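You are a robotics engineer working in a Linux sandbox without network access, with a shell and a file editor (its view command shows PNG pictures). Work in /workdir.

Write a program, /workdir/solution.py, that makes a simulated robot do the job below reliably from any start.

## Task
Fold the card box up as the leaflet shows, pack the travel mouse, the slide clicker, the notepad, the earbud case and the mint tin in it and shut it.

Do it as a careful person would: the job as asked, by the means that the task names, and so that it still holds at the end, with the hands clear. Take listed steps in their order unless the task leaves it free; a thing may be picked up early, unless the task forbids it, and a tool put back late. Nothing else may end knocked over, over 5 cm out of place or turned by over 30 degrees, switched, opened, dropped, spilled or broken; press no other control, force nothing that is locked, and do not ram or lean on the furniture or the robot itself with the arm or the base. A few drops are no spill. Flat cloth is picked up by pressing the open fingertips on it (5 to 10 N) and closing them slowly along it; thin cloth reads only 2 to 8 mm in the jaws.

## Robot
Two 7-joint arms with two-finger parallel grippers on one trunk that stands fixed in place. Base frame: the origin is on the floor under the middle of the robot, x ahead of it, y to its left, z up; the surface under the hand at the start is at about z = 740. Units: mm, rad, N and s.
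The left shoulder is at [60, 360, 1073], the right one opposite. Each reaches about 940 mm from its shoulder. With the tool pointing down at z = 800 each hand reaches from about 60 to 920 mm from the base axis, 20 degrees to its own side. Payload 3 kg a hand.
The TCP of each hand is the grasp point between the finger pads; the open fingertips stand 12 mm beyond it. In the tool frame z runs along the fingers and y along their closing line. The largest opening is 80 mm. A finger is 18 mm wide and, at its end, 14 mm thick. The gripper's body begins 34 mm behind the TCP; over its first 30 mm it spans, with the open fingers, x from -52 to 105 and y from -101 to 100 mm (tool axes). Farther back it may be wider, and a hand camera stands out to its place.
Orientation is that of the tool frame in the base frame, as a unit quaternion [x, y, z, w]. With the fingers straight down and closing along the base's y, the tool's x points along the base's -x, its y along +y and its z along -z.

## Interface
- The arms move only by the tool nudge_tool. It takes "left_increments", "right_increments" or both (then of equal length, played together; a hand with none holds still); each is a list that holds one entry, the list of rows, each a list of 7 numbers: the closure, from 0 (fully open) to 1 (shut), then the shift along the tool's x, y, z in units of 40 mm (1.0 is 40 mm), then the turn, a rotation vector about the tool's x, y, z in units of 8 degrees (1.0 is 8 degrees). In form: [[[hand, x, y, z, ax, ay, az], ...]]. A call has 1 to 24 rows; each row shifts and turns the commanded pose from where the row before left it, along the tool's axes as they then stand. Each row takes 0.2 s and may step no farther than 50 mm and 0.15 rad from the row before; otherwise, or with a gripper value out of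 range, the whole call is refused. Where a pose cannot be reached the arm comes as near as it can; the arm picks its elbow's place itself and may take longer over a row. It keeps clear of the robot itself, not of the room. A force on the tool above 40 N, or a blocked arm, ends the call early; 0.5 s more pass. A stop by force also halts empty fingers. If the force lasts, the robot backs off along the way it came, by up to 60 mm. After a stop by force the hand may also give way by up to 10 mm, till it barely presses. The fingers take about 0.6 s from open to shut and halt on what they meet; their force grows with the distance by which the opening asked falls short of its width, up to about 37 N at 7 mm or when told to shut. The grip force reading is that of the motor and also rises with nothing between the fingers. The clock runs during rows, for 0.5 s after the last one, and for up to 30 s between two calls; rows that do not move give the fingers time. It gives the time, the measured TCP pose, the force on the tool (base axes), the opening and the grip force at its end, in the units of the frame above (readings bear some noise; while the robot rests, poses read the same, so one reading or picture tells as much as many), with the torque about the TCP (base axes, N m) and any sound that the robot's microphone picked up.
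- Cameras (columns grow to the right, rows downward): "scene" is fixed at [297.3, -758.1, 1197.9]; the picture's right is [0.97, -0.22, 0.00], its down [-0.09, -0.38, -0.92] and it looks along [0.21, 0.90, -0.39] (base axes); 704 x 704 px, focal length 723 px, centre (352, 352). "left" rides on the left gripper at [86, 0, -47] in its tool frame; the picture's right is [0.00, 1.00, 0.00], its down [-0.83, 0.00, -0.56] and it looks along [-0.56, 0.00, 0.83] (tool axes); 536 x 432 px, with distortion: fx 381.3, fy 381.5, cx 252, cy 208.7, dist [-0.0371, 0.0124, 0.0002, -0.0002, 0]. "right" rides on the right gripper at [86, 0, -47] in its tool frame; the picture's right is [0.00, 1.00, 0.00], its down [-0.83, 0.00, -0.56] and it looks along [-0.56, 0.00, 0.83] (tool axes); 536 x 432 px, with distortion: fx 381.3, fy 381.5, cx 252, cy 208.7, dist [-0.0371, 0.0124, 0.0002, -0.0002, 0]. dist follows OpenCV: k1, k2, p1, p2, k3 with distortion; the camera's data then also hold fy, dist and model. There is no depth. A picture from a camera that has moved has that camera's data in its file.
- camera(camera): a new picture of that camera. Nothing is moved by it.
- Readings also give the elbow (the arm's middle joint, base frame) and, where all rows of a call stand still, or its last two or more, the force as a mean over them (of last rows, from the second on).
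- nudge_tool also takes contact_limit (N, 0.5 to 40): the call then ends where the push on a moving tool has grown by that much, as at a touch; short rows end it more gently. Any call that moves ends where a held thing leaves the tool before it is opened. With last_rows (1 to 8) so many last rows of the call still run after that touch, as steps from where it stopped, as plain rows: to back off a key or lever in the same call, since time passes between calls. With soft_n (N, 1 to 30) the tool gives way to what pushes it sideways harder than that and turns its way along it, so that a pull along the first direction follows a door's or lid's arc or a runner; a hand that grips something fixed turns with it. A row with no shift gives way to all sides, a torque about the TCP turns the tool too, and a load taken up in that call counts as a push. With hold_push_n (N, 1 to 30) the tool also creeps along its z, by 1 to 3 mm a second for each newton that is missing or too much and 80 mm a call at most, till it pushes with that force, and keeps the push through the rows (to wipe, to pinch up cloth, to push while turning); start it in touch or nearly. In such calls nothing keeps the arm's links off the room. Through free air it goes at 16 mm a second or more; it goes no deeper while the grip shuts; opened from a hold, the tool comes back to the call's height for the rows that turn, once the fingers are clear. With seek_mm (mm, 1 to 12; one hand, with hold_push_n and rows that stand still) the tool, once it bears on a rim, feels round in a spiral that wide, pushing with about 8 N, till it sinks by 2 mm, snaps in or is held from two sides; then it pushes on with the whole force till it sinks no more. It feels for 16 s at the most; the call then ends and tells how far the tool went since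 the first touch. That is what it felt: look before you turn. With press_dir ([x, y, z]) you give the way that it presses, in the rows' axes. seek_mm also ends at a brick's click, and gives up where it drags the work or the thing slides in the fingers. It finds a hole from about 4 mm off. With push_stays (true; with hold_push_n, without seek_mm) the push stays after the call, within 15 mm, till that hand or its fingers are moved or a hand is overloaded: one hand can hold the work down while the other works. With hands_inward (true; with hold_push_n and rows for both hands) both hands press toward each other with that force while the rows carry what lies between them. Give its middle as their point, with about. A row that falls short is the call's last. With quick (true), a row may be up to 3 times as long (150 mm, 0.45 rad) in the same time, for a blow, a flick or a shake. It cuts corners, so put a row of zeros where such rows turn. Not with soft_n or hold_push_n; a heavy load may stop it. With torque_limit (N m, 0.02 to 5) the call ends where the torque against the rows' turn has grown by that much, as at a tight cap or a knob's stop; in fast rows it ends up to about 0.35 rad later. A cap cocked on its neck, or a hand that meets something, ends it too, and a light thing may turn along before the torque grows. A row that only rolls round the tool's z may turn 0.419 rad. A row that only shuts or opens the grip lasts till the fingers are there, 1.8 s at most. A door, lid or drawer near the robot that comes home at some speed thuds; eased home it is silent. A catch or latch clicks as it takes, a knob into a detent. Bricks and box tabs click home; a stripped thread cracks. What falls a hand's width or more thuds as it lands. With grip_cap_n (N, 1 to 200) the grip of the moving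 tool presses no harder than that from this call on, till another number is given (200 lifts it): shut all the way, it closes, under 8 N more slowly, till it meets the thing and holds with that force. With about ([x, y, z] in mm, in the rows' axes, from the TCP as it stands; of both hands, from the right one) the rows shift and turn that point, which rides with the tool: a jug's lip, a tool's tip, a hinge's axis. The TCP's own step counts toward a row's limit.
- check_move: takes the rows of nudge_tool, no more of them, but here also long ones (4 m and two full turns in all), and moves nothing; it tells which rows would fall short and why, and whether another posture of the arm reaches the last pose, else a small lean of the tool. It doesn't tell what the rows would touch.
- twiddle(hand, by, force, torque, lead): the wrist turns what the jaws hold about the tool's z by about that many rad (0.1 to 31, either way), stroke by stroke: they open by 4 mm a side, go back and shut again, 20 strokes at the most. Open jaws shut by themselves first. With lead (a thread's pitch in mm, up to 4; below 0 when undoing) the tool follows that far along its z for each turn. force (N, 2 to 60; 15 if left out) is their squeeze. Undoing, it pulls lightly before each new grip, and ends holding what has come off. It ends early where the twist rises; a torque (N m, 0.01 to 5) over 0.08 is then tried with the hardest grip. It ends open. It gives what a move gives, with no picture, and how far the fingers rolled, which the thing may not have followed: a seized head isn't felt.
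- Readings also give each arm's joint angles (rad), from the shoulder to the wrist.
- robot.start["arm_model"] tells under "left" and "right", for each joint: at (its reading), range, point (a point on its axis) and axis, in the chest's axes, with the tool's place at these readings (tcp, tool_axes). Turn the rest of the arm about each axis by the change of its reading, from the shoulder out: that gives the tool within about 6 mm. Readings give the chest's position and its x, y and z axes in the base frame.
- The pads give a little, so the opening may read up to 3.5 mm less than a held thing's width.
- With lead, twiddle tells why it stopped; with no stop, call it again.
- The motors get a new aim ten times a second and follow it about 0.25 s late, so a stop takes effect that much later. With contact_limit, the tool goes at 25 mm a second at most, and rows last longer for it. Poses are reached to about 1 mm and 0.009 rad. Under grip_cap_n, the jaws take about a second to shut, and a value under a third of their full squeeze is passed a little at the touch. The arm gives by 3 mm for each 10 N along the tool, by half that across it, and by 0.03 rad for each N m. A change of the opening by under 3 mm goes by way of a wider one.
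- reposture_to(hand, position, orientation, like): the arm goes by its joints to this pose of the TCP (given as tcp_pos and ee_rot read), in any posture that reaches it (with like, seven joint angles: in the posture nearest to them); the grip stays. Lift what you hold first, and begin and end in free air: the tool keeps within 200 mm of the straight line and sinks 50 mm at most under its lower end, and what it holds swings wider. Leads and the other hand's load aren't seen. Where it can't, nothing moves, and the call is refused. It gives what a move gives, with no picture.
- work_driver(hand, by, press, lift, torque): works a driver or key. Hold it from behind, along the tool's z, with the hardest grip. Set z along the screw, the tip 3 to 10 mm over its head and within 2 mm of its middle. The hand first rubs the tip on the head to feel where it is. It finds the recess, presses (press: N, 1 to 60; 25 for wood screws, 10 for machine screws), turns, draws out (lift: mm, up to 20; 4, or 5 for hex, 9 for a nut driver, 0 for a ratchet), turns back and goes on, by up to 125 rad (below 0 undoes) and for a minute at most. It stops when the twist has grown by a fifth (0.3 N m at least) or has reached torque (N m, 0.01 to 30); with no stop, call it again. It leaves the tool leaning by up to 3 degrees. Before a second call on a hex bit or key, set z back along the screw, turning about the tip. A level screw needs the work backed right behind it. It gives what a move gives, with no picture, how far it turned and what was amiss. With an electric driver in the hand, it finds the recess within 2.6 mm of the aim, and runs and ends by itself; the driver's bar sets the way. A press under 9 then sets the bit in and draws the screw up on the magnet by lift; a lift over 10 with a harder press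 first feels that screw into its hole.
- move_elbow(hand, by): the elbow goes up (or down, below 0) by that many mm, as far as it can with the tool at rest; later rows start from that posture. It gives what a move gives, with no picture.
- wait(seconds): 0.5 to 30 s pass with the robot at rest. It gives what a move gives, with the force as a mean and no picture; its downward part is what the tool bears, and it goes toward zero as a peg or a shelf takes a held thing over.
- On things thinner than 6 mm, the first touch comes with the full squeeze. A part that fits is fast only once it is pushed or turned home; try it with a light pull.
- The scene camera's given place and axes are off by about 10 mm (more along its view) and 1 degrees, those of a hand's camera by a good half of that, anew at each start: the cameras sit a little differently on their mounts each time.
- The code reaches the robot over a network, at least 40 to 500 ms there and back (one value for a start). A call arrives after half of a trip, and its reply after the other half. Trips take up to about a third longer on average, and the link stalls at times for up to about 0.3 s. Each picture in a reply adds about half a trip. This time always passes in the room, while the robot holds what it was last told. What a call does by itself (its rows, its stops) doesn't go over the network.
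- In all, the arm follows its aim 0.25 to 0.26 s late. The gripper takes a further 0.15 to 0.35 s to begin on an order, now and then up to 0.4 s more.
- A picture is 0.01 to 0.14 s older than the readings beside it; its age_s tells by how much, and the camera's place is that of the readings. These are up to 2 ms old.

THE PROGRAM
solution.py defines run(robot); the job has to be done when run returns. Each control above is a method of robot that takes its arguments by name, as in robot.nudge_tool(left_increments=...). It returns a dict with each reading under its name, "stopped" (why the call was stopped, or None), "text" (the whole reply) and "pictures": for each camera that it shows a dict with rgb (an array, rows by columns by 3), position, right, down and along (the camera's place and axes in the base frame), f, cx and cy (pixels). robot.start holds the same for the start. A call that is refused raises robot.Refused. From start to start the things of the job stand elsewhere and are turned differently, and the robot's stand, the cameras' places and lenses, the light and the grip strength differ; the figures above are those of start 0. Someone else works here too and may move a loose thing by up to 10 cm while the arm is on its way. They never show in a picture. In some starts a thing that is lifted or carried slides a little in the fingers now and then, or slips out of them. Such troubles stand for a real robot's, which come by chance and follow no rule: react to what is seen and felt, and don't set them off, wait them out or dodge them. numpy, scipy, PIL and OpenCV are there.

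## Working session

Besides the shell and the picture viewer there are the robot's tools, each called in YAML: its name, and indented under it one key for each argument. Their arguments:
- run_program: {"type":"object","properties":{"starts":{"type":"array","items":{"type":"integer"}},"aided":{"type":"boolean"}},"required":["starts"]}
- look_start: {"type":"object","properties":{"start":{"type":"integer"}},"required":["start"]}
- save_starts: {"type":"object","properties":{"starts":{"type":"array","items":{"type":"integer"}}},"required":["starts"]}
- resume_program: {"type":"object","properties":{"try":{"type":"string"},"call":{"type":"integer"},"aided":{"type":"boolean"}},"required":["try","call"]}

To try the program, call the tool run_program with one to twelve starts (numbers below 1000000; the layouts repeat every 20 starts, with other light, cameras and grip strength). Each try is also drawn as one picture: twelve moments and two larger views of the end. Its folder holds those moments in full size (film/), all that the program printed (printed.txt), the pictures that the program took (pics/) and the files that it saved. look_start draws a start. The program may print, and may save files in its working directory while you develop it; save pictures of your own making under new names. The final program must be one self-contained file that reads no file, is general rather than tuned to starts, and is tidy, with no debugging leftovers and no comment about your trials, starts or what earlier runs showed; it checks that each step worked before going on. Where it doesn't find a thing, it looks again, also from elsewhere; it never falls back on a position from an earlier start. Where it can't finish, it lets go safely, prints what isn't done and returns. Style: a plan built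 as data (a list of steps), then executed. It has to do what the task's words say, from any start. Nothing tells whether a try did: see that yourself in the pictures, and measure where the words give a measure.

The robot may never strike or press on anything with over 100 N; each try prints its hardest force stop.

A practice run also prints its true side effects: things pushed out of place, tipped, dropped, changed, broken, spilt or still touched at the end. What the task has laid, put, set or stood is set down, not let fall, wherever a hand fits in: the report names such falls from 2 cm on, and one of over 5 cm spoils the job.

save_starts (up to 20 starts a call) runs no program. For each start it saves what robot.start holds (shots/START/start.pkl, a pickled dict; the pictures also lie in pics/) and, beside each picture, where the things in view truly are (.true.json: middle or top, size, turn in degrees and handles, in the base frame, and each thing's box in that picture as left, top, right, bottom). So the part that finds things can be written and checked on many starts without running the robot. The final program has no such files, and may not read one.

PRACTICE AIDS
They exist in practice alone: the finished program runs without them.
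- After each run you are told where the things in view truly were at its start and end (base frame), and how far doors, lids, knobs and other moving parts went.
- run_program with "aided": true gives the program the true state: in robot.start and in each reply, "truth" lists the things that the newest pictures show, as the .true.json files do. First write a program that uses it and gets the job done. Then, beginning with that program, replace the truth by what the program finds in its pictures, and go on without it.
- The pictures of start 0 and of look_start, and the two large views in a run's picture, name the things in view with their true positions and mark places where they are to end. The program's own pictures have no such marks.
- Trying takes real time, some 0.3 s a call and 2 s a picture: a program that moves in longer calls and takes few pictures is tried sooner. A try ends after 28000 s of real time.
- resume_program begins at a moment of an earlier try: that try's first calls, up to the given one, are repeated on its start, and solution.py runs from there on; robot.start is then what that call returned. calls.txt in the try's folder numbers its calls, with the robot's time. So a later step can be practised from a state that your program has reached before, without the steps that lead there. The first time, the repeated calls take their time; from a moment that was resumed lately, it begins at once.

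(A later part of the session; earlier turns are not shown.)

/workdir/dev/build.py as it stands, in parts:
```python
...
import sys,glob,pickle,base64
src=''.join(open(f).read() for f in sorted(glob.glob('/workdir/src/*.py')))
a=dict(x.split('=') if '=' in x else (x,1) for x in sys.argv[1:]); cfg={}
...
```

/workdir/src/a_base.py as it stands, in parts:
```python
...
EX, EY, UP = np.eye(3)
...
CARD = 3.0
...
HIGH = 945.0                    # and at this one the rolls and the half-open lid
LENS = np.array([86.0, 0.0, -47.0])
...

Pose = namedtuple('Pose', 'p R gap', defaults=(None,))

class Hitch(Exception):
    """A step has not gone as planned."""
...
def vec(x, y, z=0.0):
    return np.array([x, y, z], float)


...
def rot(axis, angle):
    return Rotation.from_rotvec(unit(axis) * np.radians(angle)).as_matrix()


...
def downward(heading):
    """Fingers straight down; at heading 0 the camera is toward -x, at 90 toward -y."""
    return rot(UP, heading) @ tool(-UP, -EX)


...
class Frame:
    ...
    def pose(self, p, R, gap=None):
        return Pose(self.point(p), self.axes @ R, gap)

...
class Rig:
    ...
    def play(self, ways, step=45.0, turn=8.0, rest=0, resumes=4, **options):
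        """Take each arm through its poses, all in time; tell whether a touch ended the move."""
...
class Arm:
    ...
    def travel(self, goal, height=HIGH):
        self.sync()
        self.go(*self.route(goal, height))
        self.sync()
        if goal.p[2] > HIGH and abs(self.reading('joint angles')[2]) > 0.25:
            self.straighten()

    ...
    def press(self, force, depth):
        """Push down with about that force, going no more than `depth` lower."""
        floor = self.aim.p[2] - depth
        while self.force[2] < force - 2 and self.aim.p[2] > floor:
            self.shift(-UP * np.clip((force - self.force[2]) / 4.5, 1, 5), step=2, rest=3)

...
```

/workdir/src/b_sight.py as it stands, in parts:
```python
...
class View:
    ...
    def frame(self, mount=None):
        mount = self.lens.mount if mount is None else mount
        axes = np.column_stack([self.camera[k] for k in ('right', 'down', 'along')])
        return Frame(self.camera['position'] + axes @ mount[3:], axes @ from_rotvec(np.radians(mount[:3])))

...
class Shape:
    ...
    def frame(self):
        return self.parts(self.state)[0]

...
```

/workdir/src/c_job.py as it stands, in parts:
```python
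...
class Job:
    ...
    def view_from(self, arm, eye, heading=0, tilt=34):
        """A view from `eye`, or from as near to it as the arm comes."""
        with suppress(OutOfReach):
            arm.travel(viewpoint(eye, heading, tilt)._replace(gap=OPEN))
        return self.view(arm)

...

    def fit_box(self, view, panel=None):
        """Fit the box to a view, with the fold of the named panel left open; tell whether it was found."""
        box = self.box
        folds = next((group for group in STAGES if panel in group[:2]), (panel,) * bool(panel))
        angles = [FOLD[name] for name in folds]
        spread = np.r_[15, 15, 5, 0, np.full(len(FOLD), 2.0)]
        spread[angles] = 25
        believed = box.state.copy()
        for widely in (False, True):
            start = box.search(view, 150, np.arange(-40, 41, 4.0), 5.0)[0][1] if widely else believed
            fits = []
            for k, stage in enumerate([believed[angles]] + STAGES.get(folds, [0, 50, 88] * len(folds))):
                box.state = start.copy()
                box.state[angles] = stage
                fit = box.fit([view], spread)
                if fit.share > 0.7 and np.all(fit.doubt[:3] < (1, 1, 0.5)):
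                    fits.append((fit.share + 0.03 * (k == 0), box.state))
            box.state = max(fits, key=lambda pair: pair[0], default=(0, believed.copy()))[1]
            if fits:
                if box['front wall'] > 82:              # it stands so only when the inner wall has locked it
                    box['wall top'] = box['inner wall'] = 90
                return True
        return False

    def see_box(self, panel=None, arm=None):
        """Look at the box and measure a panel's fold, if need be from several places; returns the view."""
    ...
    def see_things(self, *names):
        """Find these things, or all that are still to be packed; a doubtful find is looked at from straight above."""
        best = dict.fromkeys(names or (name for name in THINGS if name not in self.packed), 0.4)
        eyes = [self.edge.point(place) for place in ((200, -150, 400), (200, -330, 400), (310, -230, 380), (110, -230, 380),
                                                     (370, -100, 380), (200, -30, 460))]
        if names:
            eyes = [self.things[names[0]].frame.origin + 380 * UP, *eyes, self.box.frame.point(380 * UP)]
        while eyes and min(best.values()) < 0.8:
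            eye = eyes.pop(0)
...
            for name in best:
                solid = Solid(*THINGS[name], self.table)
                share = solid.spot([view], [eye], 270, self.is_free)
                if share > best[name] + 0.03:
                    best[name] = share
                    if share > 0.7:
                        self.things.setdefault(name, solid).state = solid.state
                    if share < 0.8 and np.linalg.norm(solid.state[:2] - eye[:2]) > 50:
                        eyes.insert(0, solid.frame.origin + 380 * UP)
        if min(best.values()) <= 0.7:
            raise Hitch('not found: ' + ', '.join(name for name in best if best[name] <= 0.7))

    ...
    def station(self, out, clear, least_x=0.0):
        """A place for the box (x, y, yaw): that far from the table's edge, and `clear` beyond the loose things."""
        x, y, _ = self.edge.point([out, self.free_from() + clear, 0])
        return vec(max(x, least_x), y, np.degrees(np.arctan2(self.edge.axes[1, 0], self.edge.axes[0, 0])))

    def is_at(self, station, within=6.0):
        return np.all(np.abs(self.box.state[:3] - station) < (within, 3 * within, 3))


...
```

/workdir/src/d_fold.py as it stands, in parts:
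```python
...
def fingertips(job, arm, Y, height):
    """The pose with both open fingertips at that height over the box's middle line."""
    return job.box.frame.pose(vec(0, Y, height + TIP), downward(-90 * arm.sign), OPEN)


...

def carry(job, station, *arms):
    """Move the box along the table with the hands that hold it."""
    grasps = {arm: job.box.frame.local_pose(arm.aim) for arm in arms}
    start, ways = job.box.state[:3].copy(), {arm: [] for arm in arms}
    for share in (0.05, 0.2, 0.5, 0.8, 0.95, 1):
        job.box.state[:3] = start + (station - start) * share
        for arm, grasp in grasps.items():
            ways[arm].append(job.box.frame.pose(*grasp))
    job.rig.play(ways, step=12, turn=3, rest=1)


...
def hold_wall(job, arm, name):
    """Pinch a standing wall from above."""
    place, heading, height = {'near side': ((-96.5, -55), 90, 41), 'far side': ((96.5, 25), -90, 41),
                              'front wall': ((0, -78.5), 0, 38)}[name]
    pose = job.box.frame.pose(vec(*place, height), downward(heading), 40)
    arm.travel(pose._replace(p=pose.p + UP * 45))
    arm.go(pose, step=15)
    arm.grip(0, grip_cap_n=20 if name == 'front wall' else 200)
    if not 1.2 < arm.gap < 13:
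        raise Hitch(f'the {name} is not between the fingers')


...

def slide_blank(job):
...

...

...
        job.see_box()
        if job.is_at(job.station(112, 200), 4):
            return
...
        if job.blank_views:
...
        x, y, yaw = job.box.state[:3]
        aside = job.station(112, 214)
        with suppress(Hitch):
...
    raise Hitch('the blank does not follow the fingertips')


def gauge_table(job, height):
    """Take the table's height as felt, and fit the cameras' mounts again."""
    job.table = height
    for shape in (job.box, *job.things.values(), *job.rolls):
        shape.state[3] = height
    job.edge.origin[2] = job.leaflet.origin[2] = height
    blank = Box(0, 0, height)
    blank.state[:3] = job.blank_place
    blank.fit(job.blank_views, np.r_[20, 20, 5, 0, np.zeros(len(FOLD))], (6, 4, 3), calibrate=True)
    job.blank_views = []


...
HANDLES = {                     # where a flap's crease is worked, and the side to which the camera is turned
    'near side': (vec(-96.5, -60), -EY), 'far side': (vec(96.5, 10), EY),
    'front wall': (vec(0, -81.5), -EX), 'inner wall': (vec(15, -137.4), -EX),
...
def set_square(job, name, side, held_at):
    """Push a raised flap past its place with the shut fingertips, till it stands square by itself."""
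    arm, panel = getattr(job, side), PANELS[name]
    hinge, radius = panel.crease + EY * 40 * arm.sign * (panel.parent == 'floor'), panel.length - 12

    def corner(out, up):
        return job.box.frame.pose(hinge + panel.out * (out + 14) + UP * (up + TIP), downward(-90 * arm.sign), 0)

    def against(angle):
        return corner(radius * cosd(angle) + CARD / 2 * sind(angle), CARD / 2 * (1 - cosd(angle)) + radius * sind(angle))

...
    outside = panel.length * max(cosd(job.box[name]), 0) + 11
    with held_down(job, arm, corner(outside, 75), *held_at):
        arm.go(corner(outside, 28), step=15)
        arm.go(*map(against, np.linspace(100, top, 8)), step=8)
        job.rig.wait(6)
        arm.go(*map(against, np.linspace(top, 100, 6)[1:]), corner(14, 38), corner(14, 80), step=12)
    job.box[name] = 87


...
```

```bash
cd /workdir; cat > dev/sub.py <<'E'
A,B,C,Dd,E,F=['/workdir/src/'+n for n in ('a_base.py','b_sight.py','c_job.py','d_fold.py','e_pack.py','f_plan.py')]
def sub(f,a,b):
    s=open(f).read(); assert s.count(a)==1,(f,a,s.count(a)); open(f,'w').write(s.replace(a,b))
def between(f,a,b,new):
    s=open(f).read(); i=s.index(a); j=s.index(b,i); open(f,'w').write(s[:i]+new+s[j:])
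E
python3 - <<'E'
exec(open('/workdir/dev/sub.py').read())
sub(Dd,"def carry(job, station, *arms, **options):","def carry(job, station, *arms):")
sub(Dd,"job.rig.play(ways, step=12, turn=3, rest=1, **options)","job.rig.play(ways, step=12, turn=3, rest=1)")
between(Dd,"def slide_blank(job):","def gauge_table",'''def slide_blank(job):
    """Draw the flat blank square to the table's edge, till its near side overhangs it; it lags behind the fingertips."""
    spots = {job.left: 215, job.right: -110}

    def on_card(arm, height):
        return job.box.frame.pose(vec(0, spots[arm], height + EDGE_TIP), downward(-90 * arm.sign) @ rot(EY, DRAG_LEAN), 0)

    for _ in range(8):
        job.see_box()
        if job.is_at(job.station(112, 200), 4):
            return
        for arm in spots:
            arm.travel(on_card(arm, 25))
        job.rig.play({arm: [on_card(arm, 10)] for arm in spots})
        job.rig.play({arm: [on_card(arm, 0)] for arm in spots}, step=2.5, rest=3)
        for arm in spots:
            arm.press(16, 8)
        if job.blank_views:
            gauge_table(job, np.mean([arm.pos[2] for arm in spots]) - EDGE_TIP - CARD + 0.3)
        x, y, yaw = job.box.state[:3]
        aside = job.station(112, 214)
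        with suppress(Hitch):
            if y < aside[1] and not job.is_at(aside, 15):
                carry(job, vec(x - 8, aside[1], yaw), *spots)
                carry(job, aside, *spots)
            carry(job, job.station(112, 200), *spots)
        job.rig.play({arm: [Pose(arm.aim.p + UP * 40, arm.aim.R)] for arm in spots})
    raise Hitch('the blank does not follow the fingertips')


''')
sub(A,"Pose = namedtuple","DRAG_LEAN = 14.0                # fingertips that drag something lean so far, since flat ones judder\nEDGE_TIP = 13.9                 # their lowest edge is then this far under the TCP\n\nPose = namedtuple")
sub(A,"LENS = np.array([86.0, 0.0, -47.0])\n\n","LENS = np.array([86.0, 0.0, -47.0])\n")
sub(Dd,"'near side': (vec(-96.5, -30), -EY)","'near side': (vec(-96.5, -60), -EY)")
sub(Dd,"'near side': ((-96.5, -30), 90, 41)","'near side': ((-96.5, -55), 90, 41)")
sub(C,'''    def fit_box(self''','''    def view_down(self, eye):
        """The right hand's view down from `eye`; beyond easy reach, a slanting view from nearer by."""
        out = self.right.shoulder[0] + np.sqrt(max(560 ** 2 - (eye[1] - self.right.shoulder[1]) ** 2, 300 ** 2))
        beyond = max(eye[0] - out, 0)
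        return self.view_from(self.right, eye - beyond * EX, 0, 34 - np.degrees(np.arctan2(beyond, eye[2] - self.table)))

    def fit_box(self''')
sub(C,"            view = self.view_from(self.right, eye)\n","            view = self.view_down(eye)\n")
sub(Dd,"top = 158 + 4 * min(job.hitches, 2)","top = 160 + 4 * min(job.hitches, 2)")
E
sed -n '/^def slide_blank/,/^def gauge/p' src/d_fold.py | head -5; python3 dev/build.py
```

```text
def slide_blank(job):
    """Draw the flat blank square to the table's edge, till its near side overhangs it; it lags behind the fingertips."""
    spots = {job.left: 215, job.right: -110}

    def on_card(arm, height):
```

run_program:
  starts: [0,2,3,5,6,9,12,19]
  aided: true

```text
start 0: the program ran to its end; ended at 986 s after 493 calls; force stops 1, the hardest at 40 N; side effects: none; picture: runs/070_start0/film.png
truly, at the start (base frame, mm): card box middle [408.0, 200.0, 741.0], turned 5.0 degrees; travel mouse middle [330.0, -77.0, 754.0], turned -62.0 degrees; card box inside top [407.0, 201.0, 743.0], turned 5.0 degrees; slide clicker middle [443.0, -216.0, 749.0], turned 157.0 degrees; notepad middle [320.0, -202.0, 750.0], turned -15.0 degrees; earbud case middle [676.0, -76.0, 751.0], turned 56.0 degrees; mint tin middle [521.0, -29.0, 749.0], turned 162.0 degrees; box leaflet middle [702.0, 209.0, 873.0], turned -81.0 degrees; green bag roll middle [545.0, -325.0, 822.0], turned -90.0 degrees; card box right side middle [528.0, 209.0, 741.0], turned to 0.0 degrees (shut 90.0, open 0.0); card box right front ear middle [537.0, 102.0, 741.0], turned to -0.0 degrees (shut 90.0, open 0.0); black bag roll middle [450.0, -325.0, 822.0], turned -90.0 degrees; card box right back ear middle [520.0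, 315.0, 741.0], turned to 0.0 degrees (shut 90.0, open 0.0); card box front wall middle [416.0, 94.0, 741.0], turned to -0.0 degrees (shut 90.0, open 0.0); card box wall top middle [418.0, 66.0, 741.0], turned to -0.0 degrees (shut 90.0, open 0.0); card box back wall middle [399.0, 306.0, 741.0], turned to -0.0 degrees (shut 90.0, open 0.0)
truly, at the end (base frame, mm): card box middle [438.0, 142.0, 742.0], turned 0.0 degrees; travel mouse middle [330.0, -77.0, 754.0], turned -62.0 degrees; card box inside top [438.0, 144.0, 743.0], turned 0.0 degrees; slide clicker middle [443.0, -216.0, 749.0], turned 157.0 degrees; notepad middle [320.0, -202.0, 750.0], turned -15.0 degrees; earbud case middle [676.0, -76.0, 751.0], turned 56.0 degrees; mint tin middle [521.0, -29.0, 749.0], turned 162.0 degrees; blue bag roll middle [355.0, -325.0, 822.0], turned -90.0 degrees; black bag roll middle [450.0, -325.0, 822.0], turned -90.0 degrees; green bag roll middle [545.0, -325.0, 822.0], turned -90.0 degrees; card box lid flap middle [438.0, 446.0, 742.0], turned to 0.0 degrees (shut 90.0, open 0.0); rod middle [450.0, -414.0, 760.0], turned -90.0 degrees; card box lid middle [438.0, 350.0, 741.0], turned to 0.3 degrees (shut 90.0, open 0.0); card box right lid wing middle [529.0, 353.0, 760.0], turned to 90.5 degrees (shut 90.0, open 0.0); rod middle [450.0, -454.0, 760.0], turned -90.0 degrees; card box left lid wing middle [327.0, 353.0, 742.0], turned to 0.9 degrees (shut 90.0, open 0.0)
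truly, parts that move: card box right side turns from 90 (shut) to 0 (open) degrees: 0 at the start, 0 to 147.6 on the way, 89 at the end; card box right front ear turns from 90 (shut) to 0 (open) degrees: -0 at the start, -26.5 to 148.1 on the way, 89.6 at the end; card box right back ear turns from 90 (shut) to 0 (open) degrees: 0 at the start, -26.9 to 148.4 on the way, 84 at the end; card box front wall turns from 90 (shut) to 0 (open) degrees: -0 at the start, -0.8 to 90.7 on the way, 89.5 at the end; card box wall top turns from 90 (shut) to 0 (open) degrees: -0 at the start, -0.2 to 86.8 on the way, 77.8 at the end; card box back wall turns from 90 (shut) to 0 (open) degrees: -0 at the start, -1.8 to 4.4 on the way, -0.4 at the end; card box right lid wing turns from 90 (shut) to 0 (open) degrees: 0 at the start, 0 to 154 on the way, 90.5 at the end; card box left side turns from 90 (shut) to 0 (open) degrees: 0 at the start, 0 to 145.9 on the way, 89 at the end
UNDONE ['raise the near wing'] step 13 hitches [1, 13, 13, 13, 13, 13]

start 2: the program ran to its end; ended at 1126 s after 545 calls; force stops 1, the hardest at 43 N; side effects: none; picture: runs/070_start2/film.png
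truly, at the start (base frame, mm): card box middle [589.0, 266.0, 741.0], turned -25.0 degrees; travel mouse middle [456.0, -20.0, 754.0], turned 1.0 degrees; card box inside top [590.0, 268.0, 743.0], turned -25.0 degrees; slide clicker middle [491.0, -183.0, 749.0], turned 109.0 degrees; notepad middle [629.0, -151.0, 750.0], turned -101.0 degrees; earbud case middle [726.0, -125.0, 751.0], turned -173.0 degrees; mint tin middle [665.0, -5.0, 749.0], turned 152.0 degrees; black bag roll middle [600.0, -275.0, 822.0], turned -90.0 degrees; blue bag roll middle [505.0, -275.0, 822.0], turned -90.0 degrees; green bag roll middle [695.0, -275.0, 822.0], turned -90.0 degrees; rod middle [600.0, -364.0, 760.0], turned -90.0 degrees; rod middle [600.0, -404.0, 760.0], turned -90.0 degrees; rod rest middle [600.0, -405.0, 751.0], turned 0.0 degrees; rod middle [600.0, -444.0, 760.0], turned -90.0 degrees; card box back wall middle [634.0, 362.0, 741.0], turned to -0.0 degrees (shut 90.0, open 0.0); card box left side middle [479.0, 317.0, 741.0], turned to 0.0 degrees (shut 90.0, open 0.0)
truly, at the end (base frame, mm): card box middle [513.0, 206.0, 741.0], turned 0.0 degrees; blue bag roll middle [505.0, -275.0, 822.0], turned -90.0 degrees; card box lid flap middle [513.0, 294.0, 941.0], turned to 56.2 degrees (shut 90.0, open 0.0); card box left lid wing middle [420.0, 297.0, 856.0], turned to 87.8 degrees (shut 90.0, open 0.0); card box lid middle [513.0, 316.0, 854.0], turned to 45.7 degrees (shut 90.0, open 0.0); black bag roll middle [600.0, -275.0, 822.0], turned -90.0 degrees; card box right lid wing middle [605.0, 297.0, 856.0], turned to 90.0 degrees (shut 90.0, open 0.0); card box left back ear middle [443.0, 286.0, 766.0], turned to 86.1 degrees (shut 90.0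, open 0.0); card box back wall middle [513.0, 304.0, 760.0], turned to 47.9 degrees (shut 90.0, open 0.0); rod middle [600.0, -364.0, 760.0], turned -90.0 degrees; rod middle [600.0, -404.0, 760.0], turned -90.0 degrees; green bag roll middle [695.0, -275.0, 822.0], turned -90.0 degrees; rod rest middle [600.0, -405.0, 751.0], turned 0.0 degrees; rod middle [600.0, -444.0, 760.0], turned -90.0 degrees; card box left side middle [416.0, 206.0, 766.0], turned to 89.2 degrees (shut 90.0, open 0.0); card box right side middle [609.0, 206.0, 766.0], turned to 89.2 degrees (shut 90.0, open 0.0)
truly, parts that move: card box back wall turns from 90 (shut) to 0 (open) degrees: -0 at the start, -1.4 to 90.7 on the way, 47.9 at the end; card box left side turns from 90 (shut) to 0 (open) degrees: 0 at the start, 0 to 135.3 on the way, 89.2 at the end; card box left back ear turns from 90 (shut) to 0 (open) degrees: 0 at the start, -1.3 to 148.6 on the way, 86.1 at the end; card box front wall turns from 90 (shut) to 0 (open) degrees: -0 at the start, -1.1 to 91.4 on the way, 89.4 at the end; card box right side turns from 90 (shut) to 0 (open) degrees: 0 at the start, 0 to 146.4 on the way, 89.2 at the end; card box right back ear turns from 90 (shut) to 0 (open) degrees: 0 at the start, -23.5 to 147.1 on the way, 89.3 at the end; card box wall top turns from 90 (shut) to 0 (open) degrees: -0 at the start, -0.1 to 88.6 on the way, 88.2 at the end; card box left front ear turns from 90 (shut) to 0 (open) degrees: -0 at the start, -1.3 to 148.9 on the way, 89.6 at the end
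UNDONE [] step 23 hitches [1, 19, 22]

start 3: the program ran to its end; ended at 969 s after 521 calls; force stops 3, the hardest at 40 N; side effects: none; picture: runs/070_start3/film.png
truly, at the start (base frame, mm): card box middle [519.0, 117.0, 741.0], turned 23.0 degrees; travel mouse middle [457.0, -170.0, 754.0], turned -70.0 degrees; card box inside top [519.0, 119.0, 743.0], turned 23.0 degrees; slide clicker middle [628.0, -242.0, 749.0], turned 111.0 degrees; notepad middle [514.0, -264.0, 750.0], turned 79.0 degrees; earbud case middle [683.0, -330.0, 751.0], turned -70.0 degrees; mint tin middle [629.0, -139.0, 749.0], turned 54.0 degrees; blue bag roll middle [455.0, -425.0, 822.0], turned -90.0 degrees; black bag roll middle [550.0, -425.0, 822.0], turned -90.0 degrees; card box front wall middle [561.0, 19.0, 741.0], turned to -0.0 degrees (shut 90.0, open 0.0); card box wall top middle [572.0, -6.0, 741.0], turned to 0.0 degrees (shut 90.0, open 0.0); card box left side middle [408.0, 70.0, 741.0], turned to 0.0 degrees (shut 90.0, open 0.0); card box right side middle [631.0, 165.0, 741.0], turned to 0.0 degrees (shut 90.0, open 0.0); card box back wall middle [478.0, 215.0, 741.0], turned to -0.0 degrees (shut 90.0, open 0.0); card box inner wall middle [583.0, -31.0, 741.0], turned to 0.0 degrees (shut 90.0, open 0.0); card box left front ear middle [450.0, -29.0, 741.0], turned to -0.0 degrees (shut 90.0, open 0.0)
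truly, at the end (base frame, mm): card box middle [492.0, 40.0, 742.0], turned -2.0 degrees; travel mouse middle [457.0, -170.0, 754.0], turned -70.0 degrees; card box inside top [492.0, 42.0, 743.0], turned -2.0 degrees; slide clicker middle [628.0, -242.0, 749.0], turned 111.0 degrees; notepad middle [514.0, -264.0, 750.0], turned 79.0 degrees; earbud case middle [683.0, -330.0, 751.0], turned -70.0 degrees; mint tin middle [629.0, -139.0, 749.0], turned 54.0 degrees; blue bag roll middle [455.0, -425.0, 822.0], turned -90.0 degrees; black bag roll middle [550.0, -425.0, 822.0], turned -90.0 degrees; card box lid flap middle [501.0, 344.0, 742.0], turned to 0.2 degrees (shut 90.0, open 0.0); card box wall top middle [490.0, -38.0, 791.0], turned to 87.4 degrees (shut 90.0, open 0.0); green bag roll middle [645.0, -425.0, 822.0], turned -90.0 degrees; card box front wall middle [489.0, -42.0, 766.0], turned to 89.4 degrees (shut 90.0, open 0.0); card box inner wall middle [490.0, -35.0, 767.0], turned to 91.7 degrees (shut 90.0, open 0.0); card box left lid wing middle [405.0, 253.0, 760.0], turned to 87.3 degrees (shut 90.0, open 0.0); card box right front ear middle [557.0, -40.0, 766.0], turned to 89.6 degrees (shut 90.0, open 0.0)
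truly, parts that move: card box front wall turns from 90 (shut) to 0 (open) degrees: -0 at the start, -0.7 to 90.9 on the way, 89.4 at the end; card box wall top turns from 90 (shut) to 0 (open) degrees: 0 at the start, -0.2 to 88.2 on the way, 87.4 at the end; card box left side turns from 90 (shut) to 0 (open) degrees: 0 at the start, 0 to 144.2 on the way, 89.1 at the end; card box right side turns from 90 (shut) to 0 (open) degrees: 0 at the start, 0 to 145.6 on the way, 89.1 at the end; card box back wall turns from 90 (shut) to 0 (open) degrees: -0 at the start, -4.1 to 4.2 on the way, -0 at the end; card box inner wall turns from 90 (shut) to 0 (open) degrees: 0 at the start, 0 to 123.8 on the way, 91.7 at the end; card box left front ear turns from 90 (shut) to 0 (open) degrees: -0 at the start, -17.7 to 150.8 on the way, 89.6 at the end; card box right front ear turns from 90 (shut) to 0 (open) degrees: -0 at the start, -21 to 148.8 on the way, 89.6 at the end
UNDONE ['raise the flap of the lid'] step 15 hitches [15, 15, 15, 15]

start 5: the program ran to its end; ended at 951 s after 440 calls; force stops 1, the hardest at 40 N; side effects: none; picture: runs/070_start5/film.png
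truly, at the start (base frame, mm): card box middle [403.0, 244.0, 741.0], turned 1.0 degrees; travel mouse middle [349.0, -58.0, 754.0], turned -131.0 degrees; card box inside top [403.0, 246.0, 743.0], turned 1.0 degrees; slide clicker middle [423.0, -198.0, 749.0], turned -30.0 degrees; notepad middle [573.0, -110.0, 750.0], turned 119.0 degrees; earbud case middle [481.0, -22.0, 751.0], turned -95.0 degrees; mint tin middle [587.0, -233.0, 749.0], turned -98.0 degrees; green bag roll middle [545.0, -325.0, 822.0], turned -90.0 degrees; card box right side middle [524.0, 246.0, 741.0], turned to 0.0 degrees (shut 90.0, open 0.0); box leaflet middle [723.0, 274.0, 873.0], turned -94.0 degrees; card box right back ear middle [522.0, 352.0, 741.0], turned to 0.0 degrees (shut 90.0, open 0.0); card box right front ear middle [526.0, 139.0, 741.0], turned to -0.0 degrees (shut 90.0, open 0.0); black bag roll middle [450.0, -325.0, 822.0], turned -90.0 degrees; card box back wall middle [401.0, 351.0, 741.0], turned to -0.0 degrees (shut 90.0, open 0.0); card box front wall middle [405.0, 138.0, 741.0], turned to -0.0 degrees (shut 90.0, open 0.0); card box wall top middle [405.0, 110.0, 741.0], turned to -0.0 degrees (shut 90.0, open 0.0)
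truly, at the end (base frame, mm): card box middle [437.0, 150.0, 741.0], turned 0.0 degrees; travel mouse middle [349.0, -58.0, 754.0], turned -131.0 degrees; card box inside top [437.0, 152.0, 743.0], turned 0.0 degrees; slide clicker middle [423.0, -198.0, 749.0], turned -30.0 degrees; notepad middle [573.0, -110.0, 750.0], turned 119.0 degrees; earbud case middle [481.0, -22.0, 751.0], turned -95.0 degrees; mint tin middle [587.0, -233.0, 749.0], turned -98.0 degrees; blue bag roll middle [355.0, -325.0, 822.0], turned -90.0 degrees; black bag roll middle [450.0, -325.0, 822.0], turned -90.0 degrees; green bag roll middle [545.0, -325.0, 822.0], turned -90.0 degrees; card box lid flap middle [435.0, 454.0, 742.0], turned to 0.1 degrees (shut 90.0, open 0.0); rod middle [450.0, -414.0, 760.0], turned -90.0 degrees; card box lid middle [436.0, 357.0, 742.0], turned to -0.2 degrees (shut 90.0, open 0.0); card box right lid wing middle [528.0, 361.0, 760.0], turned to 90.7 degrees (shut 90.0, open 0.0); rod middle [450.0, -454.0, 760.0], turned -90.0 degrees; card box left lid wing middle [325.0, 360.0, 742.0], turned to 0.7 degrees (shut 90.0, open 0.0)
truly, parts that move: card box right side turns from 90 (shut) to 0 (open) degrees: 0 at the start, 0 to 147.6 on the way, 89 at the end; card box right back ear turns from 90 (shut) to 0 (open) degrees: 0 at the start, -27.1 to 148.4 on the way, 84.3 at the end; card box right front ear turns from 90 (shut) to 0 (open) degrees: -0 at the start, -26.7 to 148.4 on the way, 89.6 at the end; card box back wall turns from 90 (shut) to 0 (open) degrees: -0 at the start, -1.6 to 3.7 on the way, 0.1 at the end; card box front wall turns from 90 (shut) to 0 (open) degrees: -0 at the start, -0.2 to 90.7 on the way, 89.5 at the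 end; card box wall top turns from 90 (shut) to 0 (open) degrees: -0 at the start, -0.1 to 86.2 on the way, 77.9 at the end; card box right lid wing turns from 90 (shut) to 0 (open) degrees: 0 at the start, 0 to 154.1 on the way, 90.7 at the end; card box inner wall turns from 90 (shut) to 0 (open) degrees: -0 at the start, -0 to 122.8 on the way, 101 at the end
UNDONE ['raise the near wing'] step 13 hitches [13, 13, 13, 13, 13]

start 6: the program ran to its end; ended at 1007 s after 475 calls; force stops 2, the hardest at 41 N; side effects: none; picture: runs/070_start6/film.png
truly, at the start (base frame, mm): card box middle [469.0, 188.0, 741.0], turned -5.0 degrees; travel mouse middle [541.0, -193.0, 754.0], turned 93.0 degrees; card box inside top [470.0, 190.0, 743.0], turned -5.0 degrees; slide clicker middle [371.0, -218.0, 749.0], turned 165.0 degrees; notepad middle [664.0, -99.0, 750.0], turned -86.0 degrees; earbud case middle [319.0, -42.0, 751.0], turned 59.0 degrees; mint tin middle [422.0, -87.0, 749.0], turned 124.0 degrees; green bag roll middle [545.0, -325.0, 822.0], turned -90.0 degrees; black bag roll middle [450.0, -325.0, 822.0], turned -90.0 degrees; box leaflet middle [714.0, 194.0, 873.0], turned -93.0 degrees; blue bag roll middle [355.0, -325.0, 822.0], turned -90.0 degrees; card box right side middle [590.0, 178.0, 741.0], turned to 0.0 degrees (shut 90.0, open 0.0); card box right back ear middle [599.0, 283.0, 741.0], turned to 0.0 degrees (shut 90.0, open 0.0); rod middle [450.0, -414.0, 760.0], turned -90.0 degrees; card box right front ear middle [581.0, 71.0, 741.0], turned to -0.0 degrees (shut 90.0, open 0.0); card box back wall middle [478.0, 294.0, 741.0], turned to -0.0 degrees (shut 90.0, open 0.0)
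truly, at the end (base frame, mm): card box middle [440.0, 136.0, 742.0], turned 0.0 degrees; travel mouse middle [541.0, -193.0, 754.0], turned 93.0 degrees; card box inside top [440.0, 138.0, 743.0], turned 0.0 degrees; slide clicker middle [371.0, -218.0, 749.0], turned 165.0 degrees; notepad middle [664.0, -99.0, 750.0], turned -86.0 degrees; earbud case middle [319.0, -42.0, 751.0], turned 59.0 degrees; mint tin middle [422.0, -87.0, 749.0], turned 124.0 degrees; blue bag roll middle [355.0, -325.0, 822.0], turned -90.0 degrees; black bag roll middle [450.0, -325.0, 822.0], turned -90.0 degrees; green bag roll middle [545.0, -325.0, 822.0], turned -90.0 degrees; card box lid flap middle [442.0, 440.0, 742.0], turned to 0.9 degrees (shut 90.0, open 0.0); rod middle [450.0, -414.0, 760.0], turned -90.0 degrees; card box lid middle [441.0, 343.0, 741.0], turned to 0.2 degrees (shut 90.0, open 0.0); rod middle [450.0, -454.0, 760.0], turned -90.0 degrees; card box right lid wing middle [533.0, 346.0, 760.0], turned to 90.0 degrees (shut 90.0, open 0.0); card box left lid wing middle [330.0, 347.0, 742.0], turned to 0.6 degrees (shut 90.0, open 0.0)
truly, parts that move: card box right side turns from 90 (shut) to 0 (open) degrees: 0 at the start, 0 to 146.7 on the way, 89 at the end; card box right back ear turns from 90 (shut) to 0 (open) degrees: 0 at the start, -24.4 to 147.5 on the way, 83.5 at the end; card box right front ear turns from 90 (shut) to 0 (open) degrees: -0 at the start, -24.1 to 149.3 on the way, 89.6 at the end; card box back wall turns from 90 (shut) to 0 (open) degrees: -0 at the start, -0.9 to 4 on the way, -0.3 at the end; card box right lid wing turns from 90 (shut) to 0 (open) degrees: 0 at the start, 0 to 153 on the way, 90 at the end; card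 box front wall turns from 90 (shut) to 0 (open) degrees: -0 at the start, -0.7 to 90.8 on the way, 89.6 at the end; card box left back ear turns from 90 (shut) to 0 (open) degrees: 0 at the start, -10 to 148.4 on the way, 84 at the end; card box lid turns from 90 (shut) to 0 (open) degrees: 0 at the start, -3.2 to 4.8 on the way, 0.2 at the end
UNDONE ['raise the near wing'] step 13 hitches [10, 13, 13, 13, 13, 13]

start 9: the program ran to its end; ended at 982 s after 537 calls; force stops 6, the hardest at 40 N; side effects: none; picture: runs/070_start9/film.png
truly, at the start (base frame, mm): card box middle [511.0, 232.0, 741.0], turned 30.0 degrees; travel mouse middle [440.0, -66.0, 754.0], turned 73.0 degrees; card box inside top [510.0, 234.0, 743.0], turned 30.0 degrees; slide clicker middle [630.0, -68.0, 749.0], turned 24.0 degrees; notepad middle [509.0, -196.0, 750.0], turned -55.0 degrees; earbud case middle [711.0, -244.0, 751.0], turned -139.0 degrees; mint tin middle [602.0, -227.0, 749.0], turned -158.0 degrees; black bag roll middle [550.0, -325.0, 822.0], turned -90.0 degrees; blue bag roll middle [455.0, -325.0, 822.0], turned -90.0 degrees; green bag roll middle [645.0, -325.0, 822.0], turned -90.0 degrees; card box back wall middle [458.0, 325.0, 741.0], turned to -0.0 degrees (shut 90.0, open 0.0); rod middle [550.0, -414.0, 760.0], turned -90.0 degrees; card box left side middle [406.0, 172.0, 741.0], turned to 0.0 degrees (shut 90.0, open 0.0); card box front wall middle [564.0, 140.0, 741.0], turned to -0.0 degrees (shut 90.0, open 0.0); card box right side middle [616.0, 293.0, 741.0], turned to 0.0 degrees (shut 90.0, open 0.0); card box left back ear middle [353.0, 264.0, 741.0], turned to 0.0 degrees (shut 90.0, open 0.0)
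truly, at the end (base frame, mm): card box middle [495.0, 125.0, 742.0], turned -1.0 degrees; travel mouse middle [440.0, -66.0, 754.0], turned 73.0 degrees; card box inside top [495.0, 127.0, 743.0], turned -1.0 degrees; slide clicker middle [630.0, -68.0, 749.0], turned 24.0 degrees; notepad middle [509.0, -196.0, 750.0], turned -55.0 degrees; earbud case middle [711.0, -244.0, 751.0], turned -139.0 degrees; mint tin middle [602.0, -227.0, 749.0], turned -158.0 degrees; blue bag roll middle [455.0, -325.0, 822.0], turned -90.0 degrees; black bag roll middle [550.0, -325.0, 822.0], turned -90.0 degrees; card box lid flap middle [500.0, 429.0, 742.0], turned to 0.6 degrees (shut 90.0, open 0.0); card box left lid wing middle [407.0, 337.0, 760.0], turned to 90.3 degrees (shut 90.0, open 0.0); green bag roll middle [645.0, -325.0, 822.0], turned -90.0 degrees; rod middle [550.0, -414.0, 760.0], turned -90.0 degrees; card box lid middle [499.0, 332.0, 741.0], turned to 0.1 degrees (shut 90.0, open 0.0); card box right lid wing middle [591.0, 334.0, 760.0], turned to 89.8 degrees (shut 90.0, open 0.0); rod middle [550.0, -454.0, 760.0], turned -90.0 degrees
truly, parts that move: card box back wall turns from 90 (shut) to 0 (open) degrees: -0 at the start, -0.9 to 3.9 on the way, -0.1 at the end; card box left side turns from 90 (shut) to 0 (open) degrees: 0 at the start, 0 to 143.5 on the way, 89.1 at the end; card box front wall turns from 90 (shut) to 0 (open) degrees: -0 at the start, -0.6 to 90.9 on the way, 89.4 at the end; card box right side turns from 90 (shut) to 0 (open) degrees: 0 at the start, 0 to 146.5 on the way, 89.1 at the end; card box left back ear turns from 90 (shut) to 0 (open) degrees: 0 at the start, -3.5 to 148.4 on the way, 84.3 at the end; card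 box wall top turns from 90 (shut) to 0 (open) degrees: -0 at the start, -0.2 to 87.2 on the way, 87.1 at the end; card box right back ear turns from 90 (shut) to 0 (open) degrees: 0 at the start, -23.9 to 147.8 on the way, 85.5 at the end; card box left front ear turns from 90 (shut) to 0 (open) degrees: -0 at the start, -16.2 to 148.2 on the way, 89.6 at the end
UNDONE ['raise the flap of the lid'] step 15 hitches [14, 15, 15, 15]

start 12: the program ran to its end; ended at 1260 s after 578 calls; force stops 1, the hardest at 44 N; side effects: bd roll black tipped; bd roll black was pushed out of place; picture: runs/070_start12/film.png
truly, at the start (base frame, mm): card box middle [441.0, 241.0, 741.0], turned 15.0 degrees; travel mouse middle [337.0, -82.0, 754.0], turned -136.0 degrees; card box inside top [441.0, 242.0, 743.0], turned 15.0 degrees; slide clicker middle [500.0, -197.0, 749.0], turned -113.0 degrees; notepad middle [504.0, 13.0, 750.0], turned 161.0 degrees; earbud case middle [408.0, 13.0, 751.0], turned 2.0 degrees; mint tin middle [294.0, 25.0, 749.0], turned -91.0 degrees; green bag roll middle [545.0, -275.0, 822.0], turned -90.0 degrees; black bag roll middle [450.0, -275.0, 822.0], turned -90.0 degrees; card box right side middle [559.0, 272.0, 741.0], turned to 0.0 degrees (shut 90.0, open 0.0); blue bag roll middle [355.0, -275.0, 822.0], turned -90.0 degrees; card box right back ear middle [532.0, 374.0, 741.0], turned to 0.0 degrees (shut 90.0, open 0.0); box leaflet middle [719.0, 136.0, 873.0], turned -97.0 degrees; card box right front ear middle [586.0, 168.0, 741.0], turned to -0.0 degrees (shut 90.0, open 0.0); card box back wall middle [414.0, 344.0, 741.0], turned to -0.0 degrees (shut 90.0, open 0.0); card box front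 wall middle [469.0, 138.0, 741.0], turned to -0.0 degrees (shut 90.0, open 0.0)
truly, at the end (base frame, mm): card box middle [401.0, 242.0, 741.0], turned -1.0 degrees; travel mouse middle [345.0, 228.0, 757.0], turned 180.0 degrees; blue bag roll middle [356.0, -275.0, 822.0], turned -90.0 degrees; card box lid flap middle [402.0, 328.0, 940.0], turned to 58.4 degrees (shut 90.0, open 0.0); card box lid middle [403.0, 351.0, 855.0], turned to 45.4 degrees (shut 90.0, open 0.0); green bag roll middle [545.0, -275.0, 822.0], turned -90.0 degrees; card box right lid wing middle [495.0, 331.0, 857.0], turned to 89.4 degrees (shut 90.0, open 0.0); black bag roll middle [422.0, -398.0, 791.0], turned -4.0 degrees; card box left lid wing middle [309.0, 333.0, 857.0], turned to 87.3 degrees (shut 90.0, open 0.0); rod middle [450.0, -364.0, 760.0], turned -90.0 degrees; rod middle [450.0, -404.0, 760.0], turned -90.0 degrees; rod rest middle [450.0, -405.0, 751.0], turned 0.0 degrees; card box back wall middle [402.0, 340.0, 760.0], turned to 48.5 degrees (shut 90.0, open 0.0); rod middle [450.0, -444.0, 760.0], turned -90.0 degrees; card box right back ear middle [472.0, 321.0, 766.0], turned to 86.2 degrees (shut 90.0, open 0.0); card box left back ear middle [333.0, 323.0, 766.0], turned to 86.2 degrees (shut 90.0, open 0.0)
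truly, parts that move: card box right side turns from 90 (shut) to 0 (open) degrees: 0 at the start, 0 to 146.8 on the way, 89.2 at the end; card box right back ear turns from 90 (shut) to 0 (open) degrees: 0 at the start, -24.8 to 148.6 on the way, 86.2 at the end; card box right front ear turns from 90 (shut) to 0 (open) degrees: -0 at the start, -24.5 to 149.5 on the way, 89.6 at the end; card box back wall turns from 90 (shut) to 0 (open) degrees: -0 at the start, -2 to 90.6 on the way, 48.5 at the end; card box front wall turns from 90 (shut) to 0 (open) degrees: -0 at the start, -1.1 to 90.6 on the way, 89.4 at the end; card box left side turns from 90 (shut) to 0 (open) degrees: 0 at the start, 0 to 145.9 on the way, 89.2 at the end; card box left back ear turns from 90 (shut) to 0 (open) degrees: 0 at the start, -7.6 to 148 on the way, 86.2 at the end; card box lid turns from 90 (shut) to 0 (open) degrees: 0 at the start, -3.7 to 80.3 on the way, 45.4 at the end
UNDONE [] step 23 hitches [9, 22, 22]

start 19: the program ran to its end; ended at 1385 s after 618 calls; force stops 8, the hardest at 56 N; side effects: none; picture: runs/070_start19/film.png
truly, at the start (base frame, mm): card box middle [559.0, 243.0, 741.0], turned 26.0 degrees; travel mouse middle [569.0, -60.0, 754.0], turned 80.0 degrees; card box inside top [558.0, 245.0, 743.0], turned 26.0 degrees; slide clicker middle [474.0, -163.0, 749.0], turned -38.0 degrees; notepad middle [668.0, -252.0, 750.0], turned 77.0 degrees; earbud case middle [718.0, -104.0, 751.0], turned -127.0 degrees; mint tin middle [622.0, -161.0, 749.0], turned -145.0 degrees; blue bag roll middle [505.0, -325.0, 822.0], turned -90.0 degrees; black bag roll middle [600.0, -325.0, 822.0], turned -90.0 degrees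; green bag roll middle [695.0, -325.0, 822.0], turned -90.0 degrees; card box left side middle [450.0, 190.0, 741.0], turned to 0.0 degrees (shut 90.0, open 0.0); card box back wall middle [512.0, 339.0, 741.0], turned to -0.0 degrees (shut 90.0, open 0.0); card box left back ear middle [404.0, 285.0, 741.0], turned to 0.0 degrees (shut 90.0, open 0.0); card box front wall middle [606.0, 148.0, 741.0], turned to -0.0 degrees (shut 90.0, open 0.0); rod middle [600.0, -413.0, 760.0], turned -90.0 degrees; card box left front ear middle [497.0, 94.0, 741.0], turned to -0.0 degrees (shut 90.0, open 0.0)
truly, at the end (base frame, mm): card box middle [514.0, 99.0, 741.0], turned -3.0 degrees; travel mouse middle [457.0, 91.0, 757.0], turned 176.0 degrees; card box inside top [514.0, 100.0, 743.0], turned -3.0 degrees; earbud case middle [567.0, 78.0, 754.0], turned 177.0 degrees; mint tin middle [514.0, 87.0, 752.0], turned -94.0 degrees; blue bag roll middle [505.0, -325.0, 822.0], turned -90.0 degrees; black bag roll middle [600.0, -325.0, 822.0], turned -90.0 degrees; rod middle [600.0, -413.0, 760.0], turned -90.0 degrees; green bag roll middle [695.0, -325.0, 822.0], turned -90.0 degrees; rod middle [600.0, -453.0, 760.0], turned -90.0 degrees; card box left lid wing middle [424.0, 176.0, 852.0], turned to 84.0 degrees (shut 90.0, open 0.0); card box lid middle [519.0, 189.0, 854.0], turned to 53.3 degrees (shut 90.0, open 0.0); card box wall top middle [510.0, 20.0, 791.0], turned to 78.5 degrees (shut 90.0, open 0.0); rod rest middle [600.0, -455.0, 751.0], turned 0.0 degrees; card box lid flap middle [517.0, 153.0, 940.0], turned to 36.2 degrees (shut 90.0, open 0.0); rod middle [600.0, -493.0, 760.0], turned -90.0 degrees
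truly, parts that move: card box left side turns from 90 (shut) to 0 (open) degrees: 0 at the start, 0 to 147 on the way, 88.8 at the end; card box back wall turns from 90 (shut) to 0 (open) degrees: -0 at the start, -1.2 to 90.6 on the way, 52.3 at the end; card box left back ear turns from 90 (shut) to 0 (open) degrees: 0 at the start, -9.6 to 149.3 on the way, 86.3 at the end; card box front wall turns from 90 (shut) to 0 (open) degrees: -0 at the start, -2 to 90.7 on the way, 89.5 at the end; card box left front ear turns from 90 (shut) to 0 (open) degrees: -0 at the start, -25.1 to 149 on the way, 89.6 at the end; card box wall top turns from 90 (shut) to 0 (open) degrees: -0 at the start, -0.1 to 88.1 on the way, 78.5 at the end; card box right side turns from 90 (shut) to 0 (open) degrees: 0 at the start, 0 to 147 on the way, 90.5 at the end; card box left lid wing turns from 90 (shut) to 0 (open) degrees: 0 at the start, 0 to 149 on the way, 84 at the end
UNDONE ['shut the lid'] step 22 hitches [2, 22, 22, 22, 22, 22]
```

```bash
cd /workdir; cat > dev/h.sh <<'E'
#!/bin/bash
# h.sh RUN STEP [N]: the dev lines of one step
awk -v k="$2" '/^[0-9]+ /{on=($1==k)} on' runs/$1/dev.txt | sed 's/the force on the tool passed its limit/F/; s/(the readings are.*//' | head -${3:-14} | cut -c1-${4:-175}
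E
chmod +x dev/h.sh; dev/h.sh 070_start0 13 9; dev/h.sh 070_start5 13 5;  echo; dev/h.sh 070_start3 15 12;  dev/h.sh 070_start9 15 7; echo; dev/h.sh 070_start2 22; dev/h.sh 070_start2 23; echo;  dev/h.sh 070_start12 22; echo; dev/h.sh 070_start19 22 22
```

```text
13 raise the near wing call 365 t=762 box [343 142   1]
   ! 373 hook:1030  (row 9: joint 4 at its end (1 is at the shoulder); short by 15.0 mm and 0.087 rad)
   ! 374 hook:1030  (row 1: joint 4 at its end (1 is at the shoulder); short by 17.0 mm and 0.105 rad)
   ! 375 hook:1030  (row 1: joint 4 at its end (1 is at the shoulder); short by 16.0 mm and 0.087 rad)
   ! 376 hook:1030  (row 1: joint 4 at its end (1 is at the shoulder); short by 15.0 mm and 0.087 rad)
   ! 377 hook:1030  (row 1: joint 4 at its end (1 is at the shoulder); short by 14.0 mm and 0.087 rad)
HITCH 377 [('lift_lid_flap', 1236), ('hook', 1030), ('travel', 244)]
    . 377  box 1,-4,16,0,10 iw95 L(-79,260,142 F-0,0,-1 g80) R(1,-87,37 F-0,0,0 g9)
raise the near wing: a pose is out of reach
13 raise the near wing call 312 t=712 box [345 148   1]
   ! 320 hook:1030  (row 9: joint 4 at its end (1 is at the shoulder); short by 11.0 mm and 0.07 rad)
   ! 321 hook:1030  (row 1: joint 4 at its end (1 is at the shoulder); short by 13.0 mm and 0.087 rad)
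   ! 322 hook:1030  (row 1: joint 4 at its end (1 is at the shoulder); short by 12.0 mm and 0.07 rad)
   ! 323 hook:1030  (row 1: joint 4 at its end (1 is at the shoulder); short by 12.0 mm and 0.07 rad)

15 raise the flap of the lid call 395 t=849 box [491  39  -2]
   ! 396 park:734  (row 1: joint 5, 6 at its end (1 is at the shoulder); short by 38.0 mm and 0.0 rad)
   ! 397 park:734  (row 1: joint 5, 6 at its end (1 is at the shoulder); short by 24.0 mm and 0.07 rad)
   ! 398 park:734  (row 1: joint 5, 6 at its end (1 is at the shoulder); short by 24.0 mm and 0.07 rad)
   ! 399 park:734  (row 1: joint 5, 6 at its end (1 is at the shoulder); short by 24.0 mm and 0.052 rad)
   ! 400 park:734  (row 1: joint 5, 6 at its end (1 is at the shoulder); short by 22.0 mm and 0.052 rad)
   ! 401 park:736  (row 1: joint 5, 6 at its end (1 is at the shoulder); short by 29.0 mm and 0.0 rad)
   ! 402 park:736  (row 1: joint 5, 6 at its end (1 is at the shoulder); short by 27.0 mm and 0.0 rad)
   ! 403 park:736  (row 1: joint 5, 6 at its end (1 is at the shoulder); short by 24.0 mm and 0.0 rad)
   ! 404 park:736  (row 1: joint 5, 6 at its end (1 is at the shoulder); short by 23.0 mm and 0.0 rad)
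   ! 405 park:736  (row 1: joint 5, 6 at its end (1 is at the shoulder); short by 9.0 mm and 0.017 rad)
HITCH 405 [('lift_lid_flap', 1234), ('pitch', 1223), ('park', 736)]
15 raise the flap of the lid call 429 t=883 box [494 126  -1]
   ! 430 park:734  (row 1: joint 5, 6 at its end (1 is at the shoulder); short by 13.0 mm and 0.0 rad)
   ! 431 park:734  (row 1: joint 5, 6 at its end (1 is at the shoulder); short by 21.0 mm and 0.105 rad)
   ! 432 park:734  (row 1: joint 5, 6 at its end (1 is at the shoulder); short by 15.0 mm and 0.087 rad)
   ! 433 park:734  (row 1: joint 5, 6 at its end (1 is at the shoulder); short by 14.0 mm and 0.087 rad)
   ! 434 park:734  (row 1: joint 5, 6 at its end (1 is at the shoulder); short by 13.0 mm and 0.087 rad)
   ! 435 park:736  (row 1: joint 5, 6 at its end (1 is at the shoulder); short by 26.0 mm and 0.0 rad)

22 shut the lid call 497 t=1018 box [514 170   0]
  see#47  0.94 0.95 0.94 0.76 0.24 0.76 0.76 moved [-1  2  0] bw=33 (37) | 
   ! 520 shut_lid:1308 row 2 (left hand): F at 43 
HITCH 520 [('shut_lid', 1308), ('go', 212), ('play', 169)]
    . 520  box -1,-3,1,-1,0 bw89 l79 lf95 nbe90 fbe90 L(4,49,75 F-2,1,6 g80) R(0,-164,100 F1,-1,-0 g80)
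shut the lid: stopped in row 2 (left hand): F at 43 N 
  see#48  0.58 0.50 0.61 0.57 0.72 0.91 0.92 moved [-1 -7 -1] ERR [ 1.3 -4.1 -0.3] l=83 (80) | bw86 lf92
23 press the front home call 527 t=1082 box [512 165   0]
lid height 55.00000000000004
UNDONE []
end t=1126 real 1015 table 740.2 FW89 wt88 iw91 bw48 l46 lf56 ns89 nfe90 nbe86 nw88 fs89 ffe90 fbe89 fw90

22 shut the lid call 514 t=1091 box [403 192  -1]
  see#46  0.98 0.65 0.99 0.67 0.62 0.77 0.77 moved [-1  1  0] bw=37 (40) | 
   ! 521 shut_lid:1295 row 13 (right hand): the arm was blocked; the commanded pose is 
HITCH 521 [('shut_lid', 1295), ('travel', 244), ('go', 212)]
    . 521  box -0,1,1,-0,0  L(1,361,96 F1,-0,0 g80) R(0,-136,94 F-0,-0,-0 g80)
shut the lid: stopped in row 13 (right hand): the arm was blocked; the commanded pose is now the measured one
  see#47  0.74 0.73 0.72 0.59 0.55 0.59 0.53 moved [1 1 0] l=-1 (-0) | 
22 shut the lid call 530 t=1140 box [403 194  -1]
  see#48  0.98 0.63 0.98 0.67 0.49 0.77 0.76 moved [-1  0  0] bw=37 (40) | 
   ! 552 shut_lid:1308 row 3 (left hand): F at 44 
HITCH 552 [('shut_lid', 1308), ('go', 212), ('play', 169)]
    . 552  box -2,-3,1,-0,0 bw87 l80 lf93 nbe89 fbe89 L(3,49,75 F1,-2,3 g80) R(1,-162,99 F0,-1,0 g80)
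shut the lid: stopped in row 3 (left hand): F at 44 N 
  see#49  0.53 0.45 0.52 0.53 0.68 0.78 0.54 moved [0 0 0] ERR [1.  2.6 0.2] l=79 (80) | 

22 shut the lid call 520 t=1129 box [512 115  -1]
  see#48  0.93 0.60 0.93 0.59 0.44 0.78 0.77 moved [ 0 -1  0] bw=39 (38) | 
  see#49  0.66 0.50 0.83 0.78 0.60 0.64 0.66 moved [ 0 -2 -1] l=47 (51) | wt80 bw47 l51 lf36 nbe88 fbe86
HITCH 552 []
    . 552  box -1,-1,1,1,0 
shut the lid: the lid stands at only 47 degrees
  see#50  0.83 0.55 0.81 0.80 0.61 0.66 0.59 moved [ 0 -1  0] l=48 (51) | 
22 shut the lid call 556 t=1211 box [512 111  -2]
  see#51 FAILED 0.82 0.40 0.51 0.46 0.39 0.73 0.51 0.81 0.39 0.49 0.42 0.39 0.73 0.49 moved [0 0 0] bw=49 (47) | 
  see#52  0.92 0.92 0.32 0.58 0.55 0.47 0.34 moved [-2 -1  0] bw=46 (47) | nbe86
   ! 567 shut_lid:1299 row 6 (left hand): F at 56 
HITCH 567 [('shut_lid', 1299), ('go', 212), ('play', 169)]
    . 567  box 1,-4,2,-0,0 iw99 l62 L(4,63,137 F-0,2,4 g80) R(1,-102,43 F-0,-0,-1 g80)
shut the lid: stopped in row 6 (left hand): F at 56 N 
  see#53  0.81 0.69 0.71 0.67 0.63 0.63 0.67 moved [ 2 -5  0] l=55 (53) | bw52 l53
22 shut the lid call 574 t=1262 box [513 106  -2]
  see#54  0.90 0.49 0.54 0.49 0.62 0.64 0.59 moved [-1  0  0] bw=50 (52) | 
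   ! 582 shut_lid:1299 row 6 (left hand): F at 40 
HITCH 582 [('shut_lid', 1299), ('go', 212), ('play', 169)]
    . 582  box 1,-2,1,-0,0 l62 L(2,64,136 F-2,1,5 g80) R(1,-101,44 F-0,-3,0 g80)
shut the lid: stopped in row 6 (left hand): F at 40 N 
  see#55  0.80 0.63 0.72 0.69 0.74 0.66 0.55 moved [ 3 -4  0] l=57 (53) | l53 ns91 nbe88 fbe88
```

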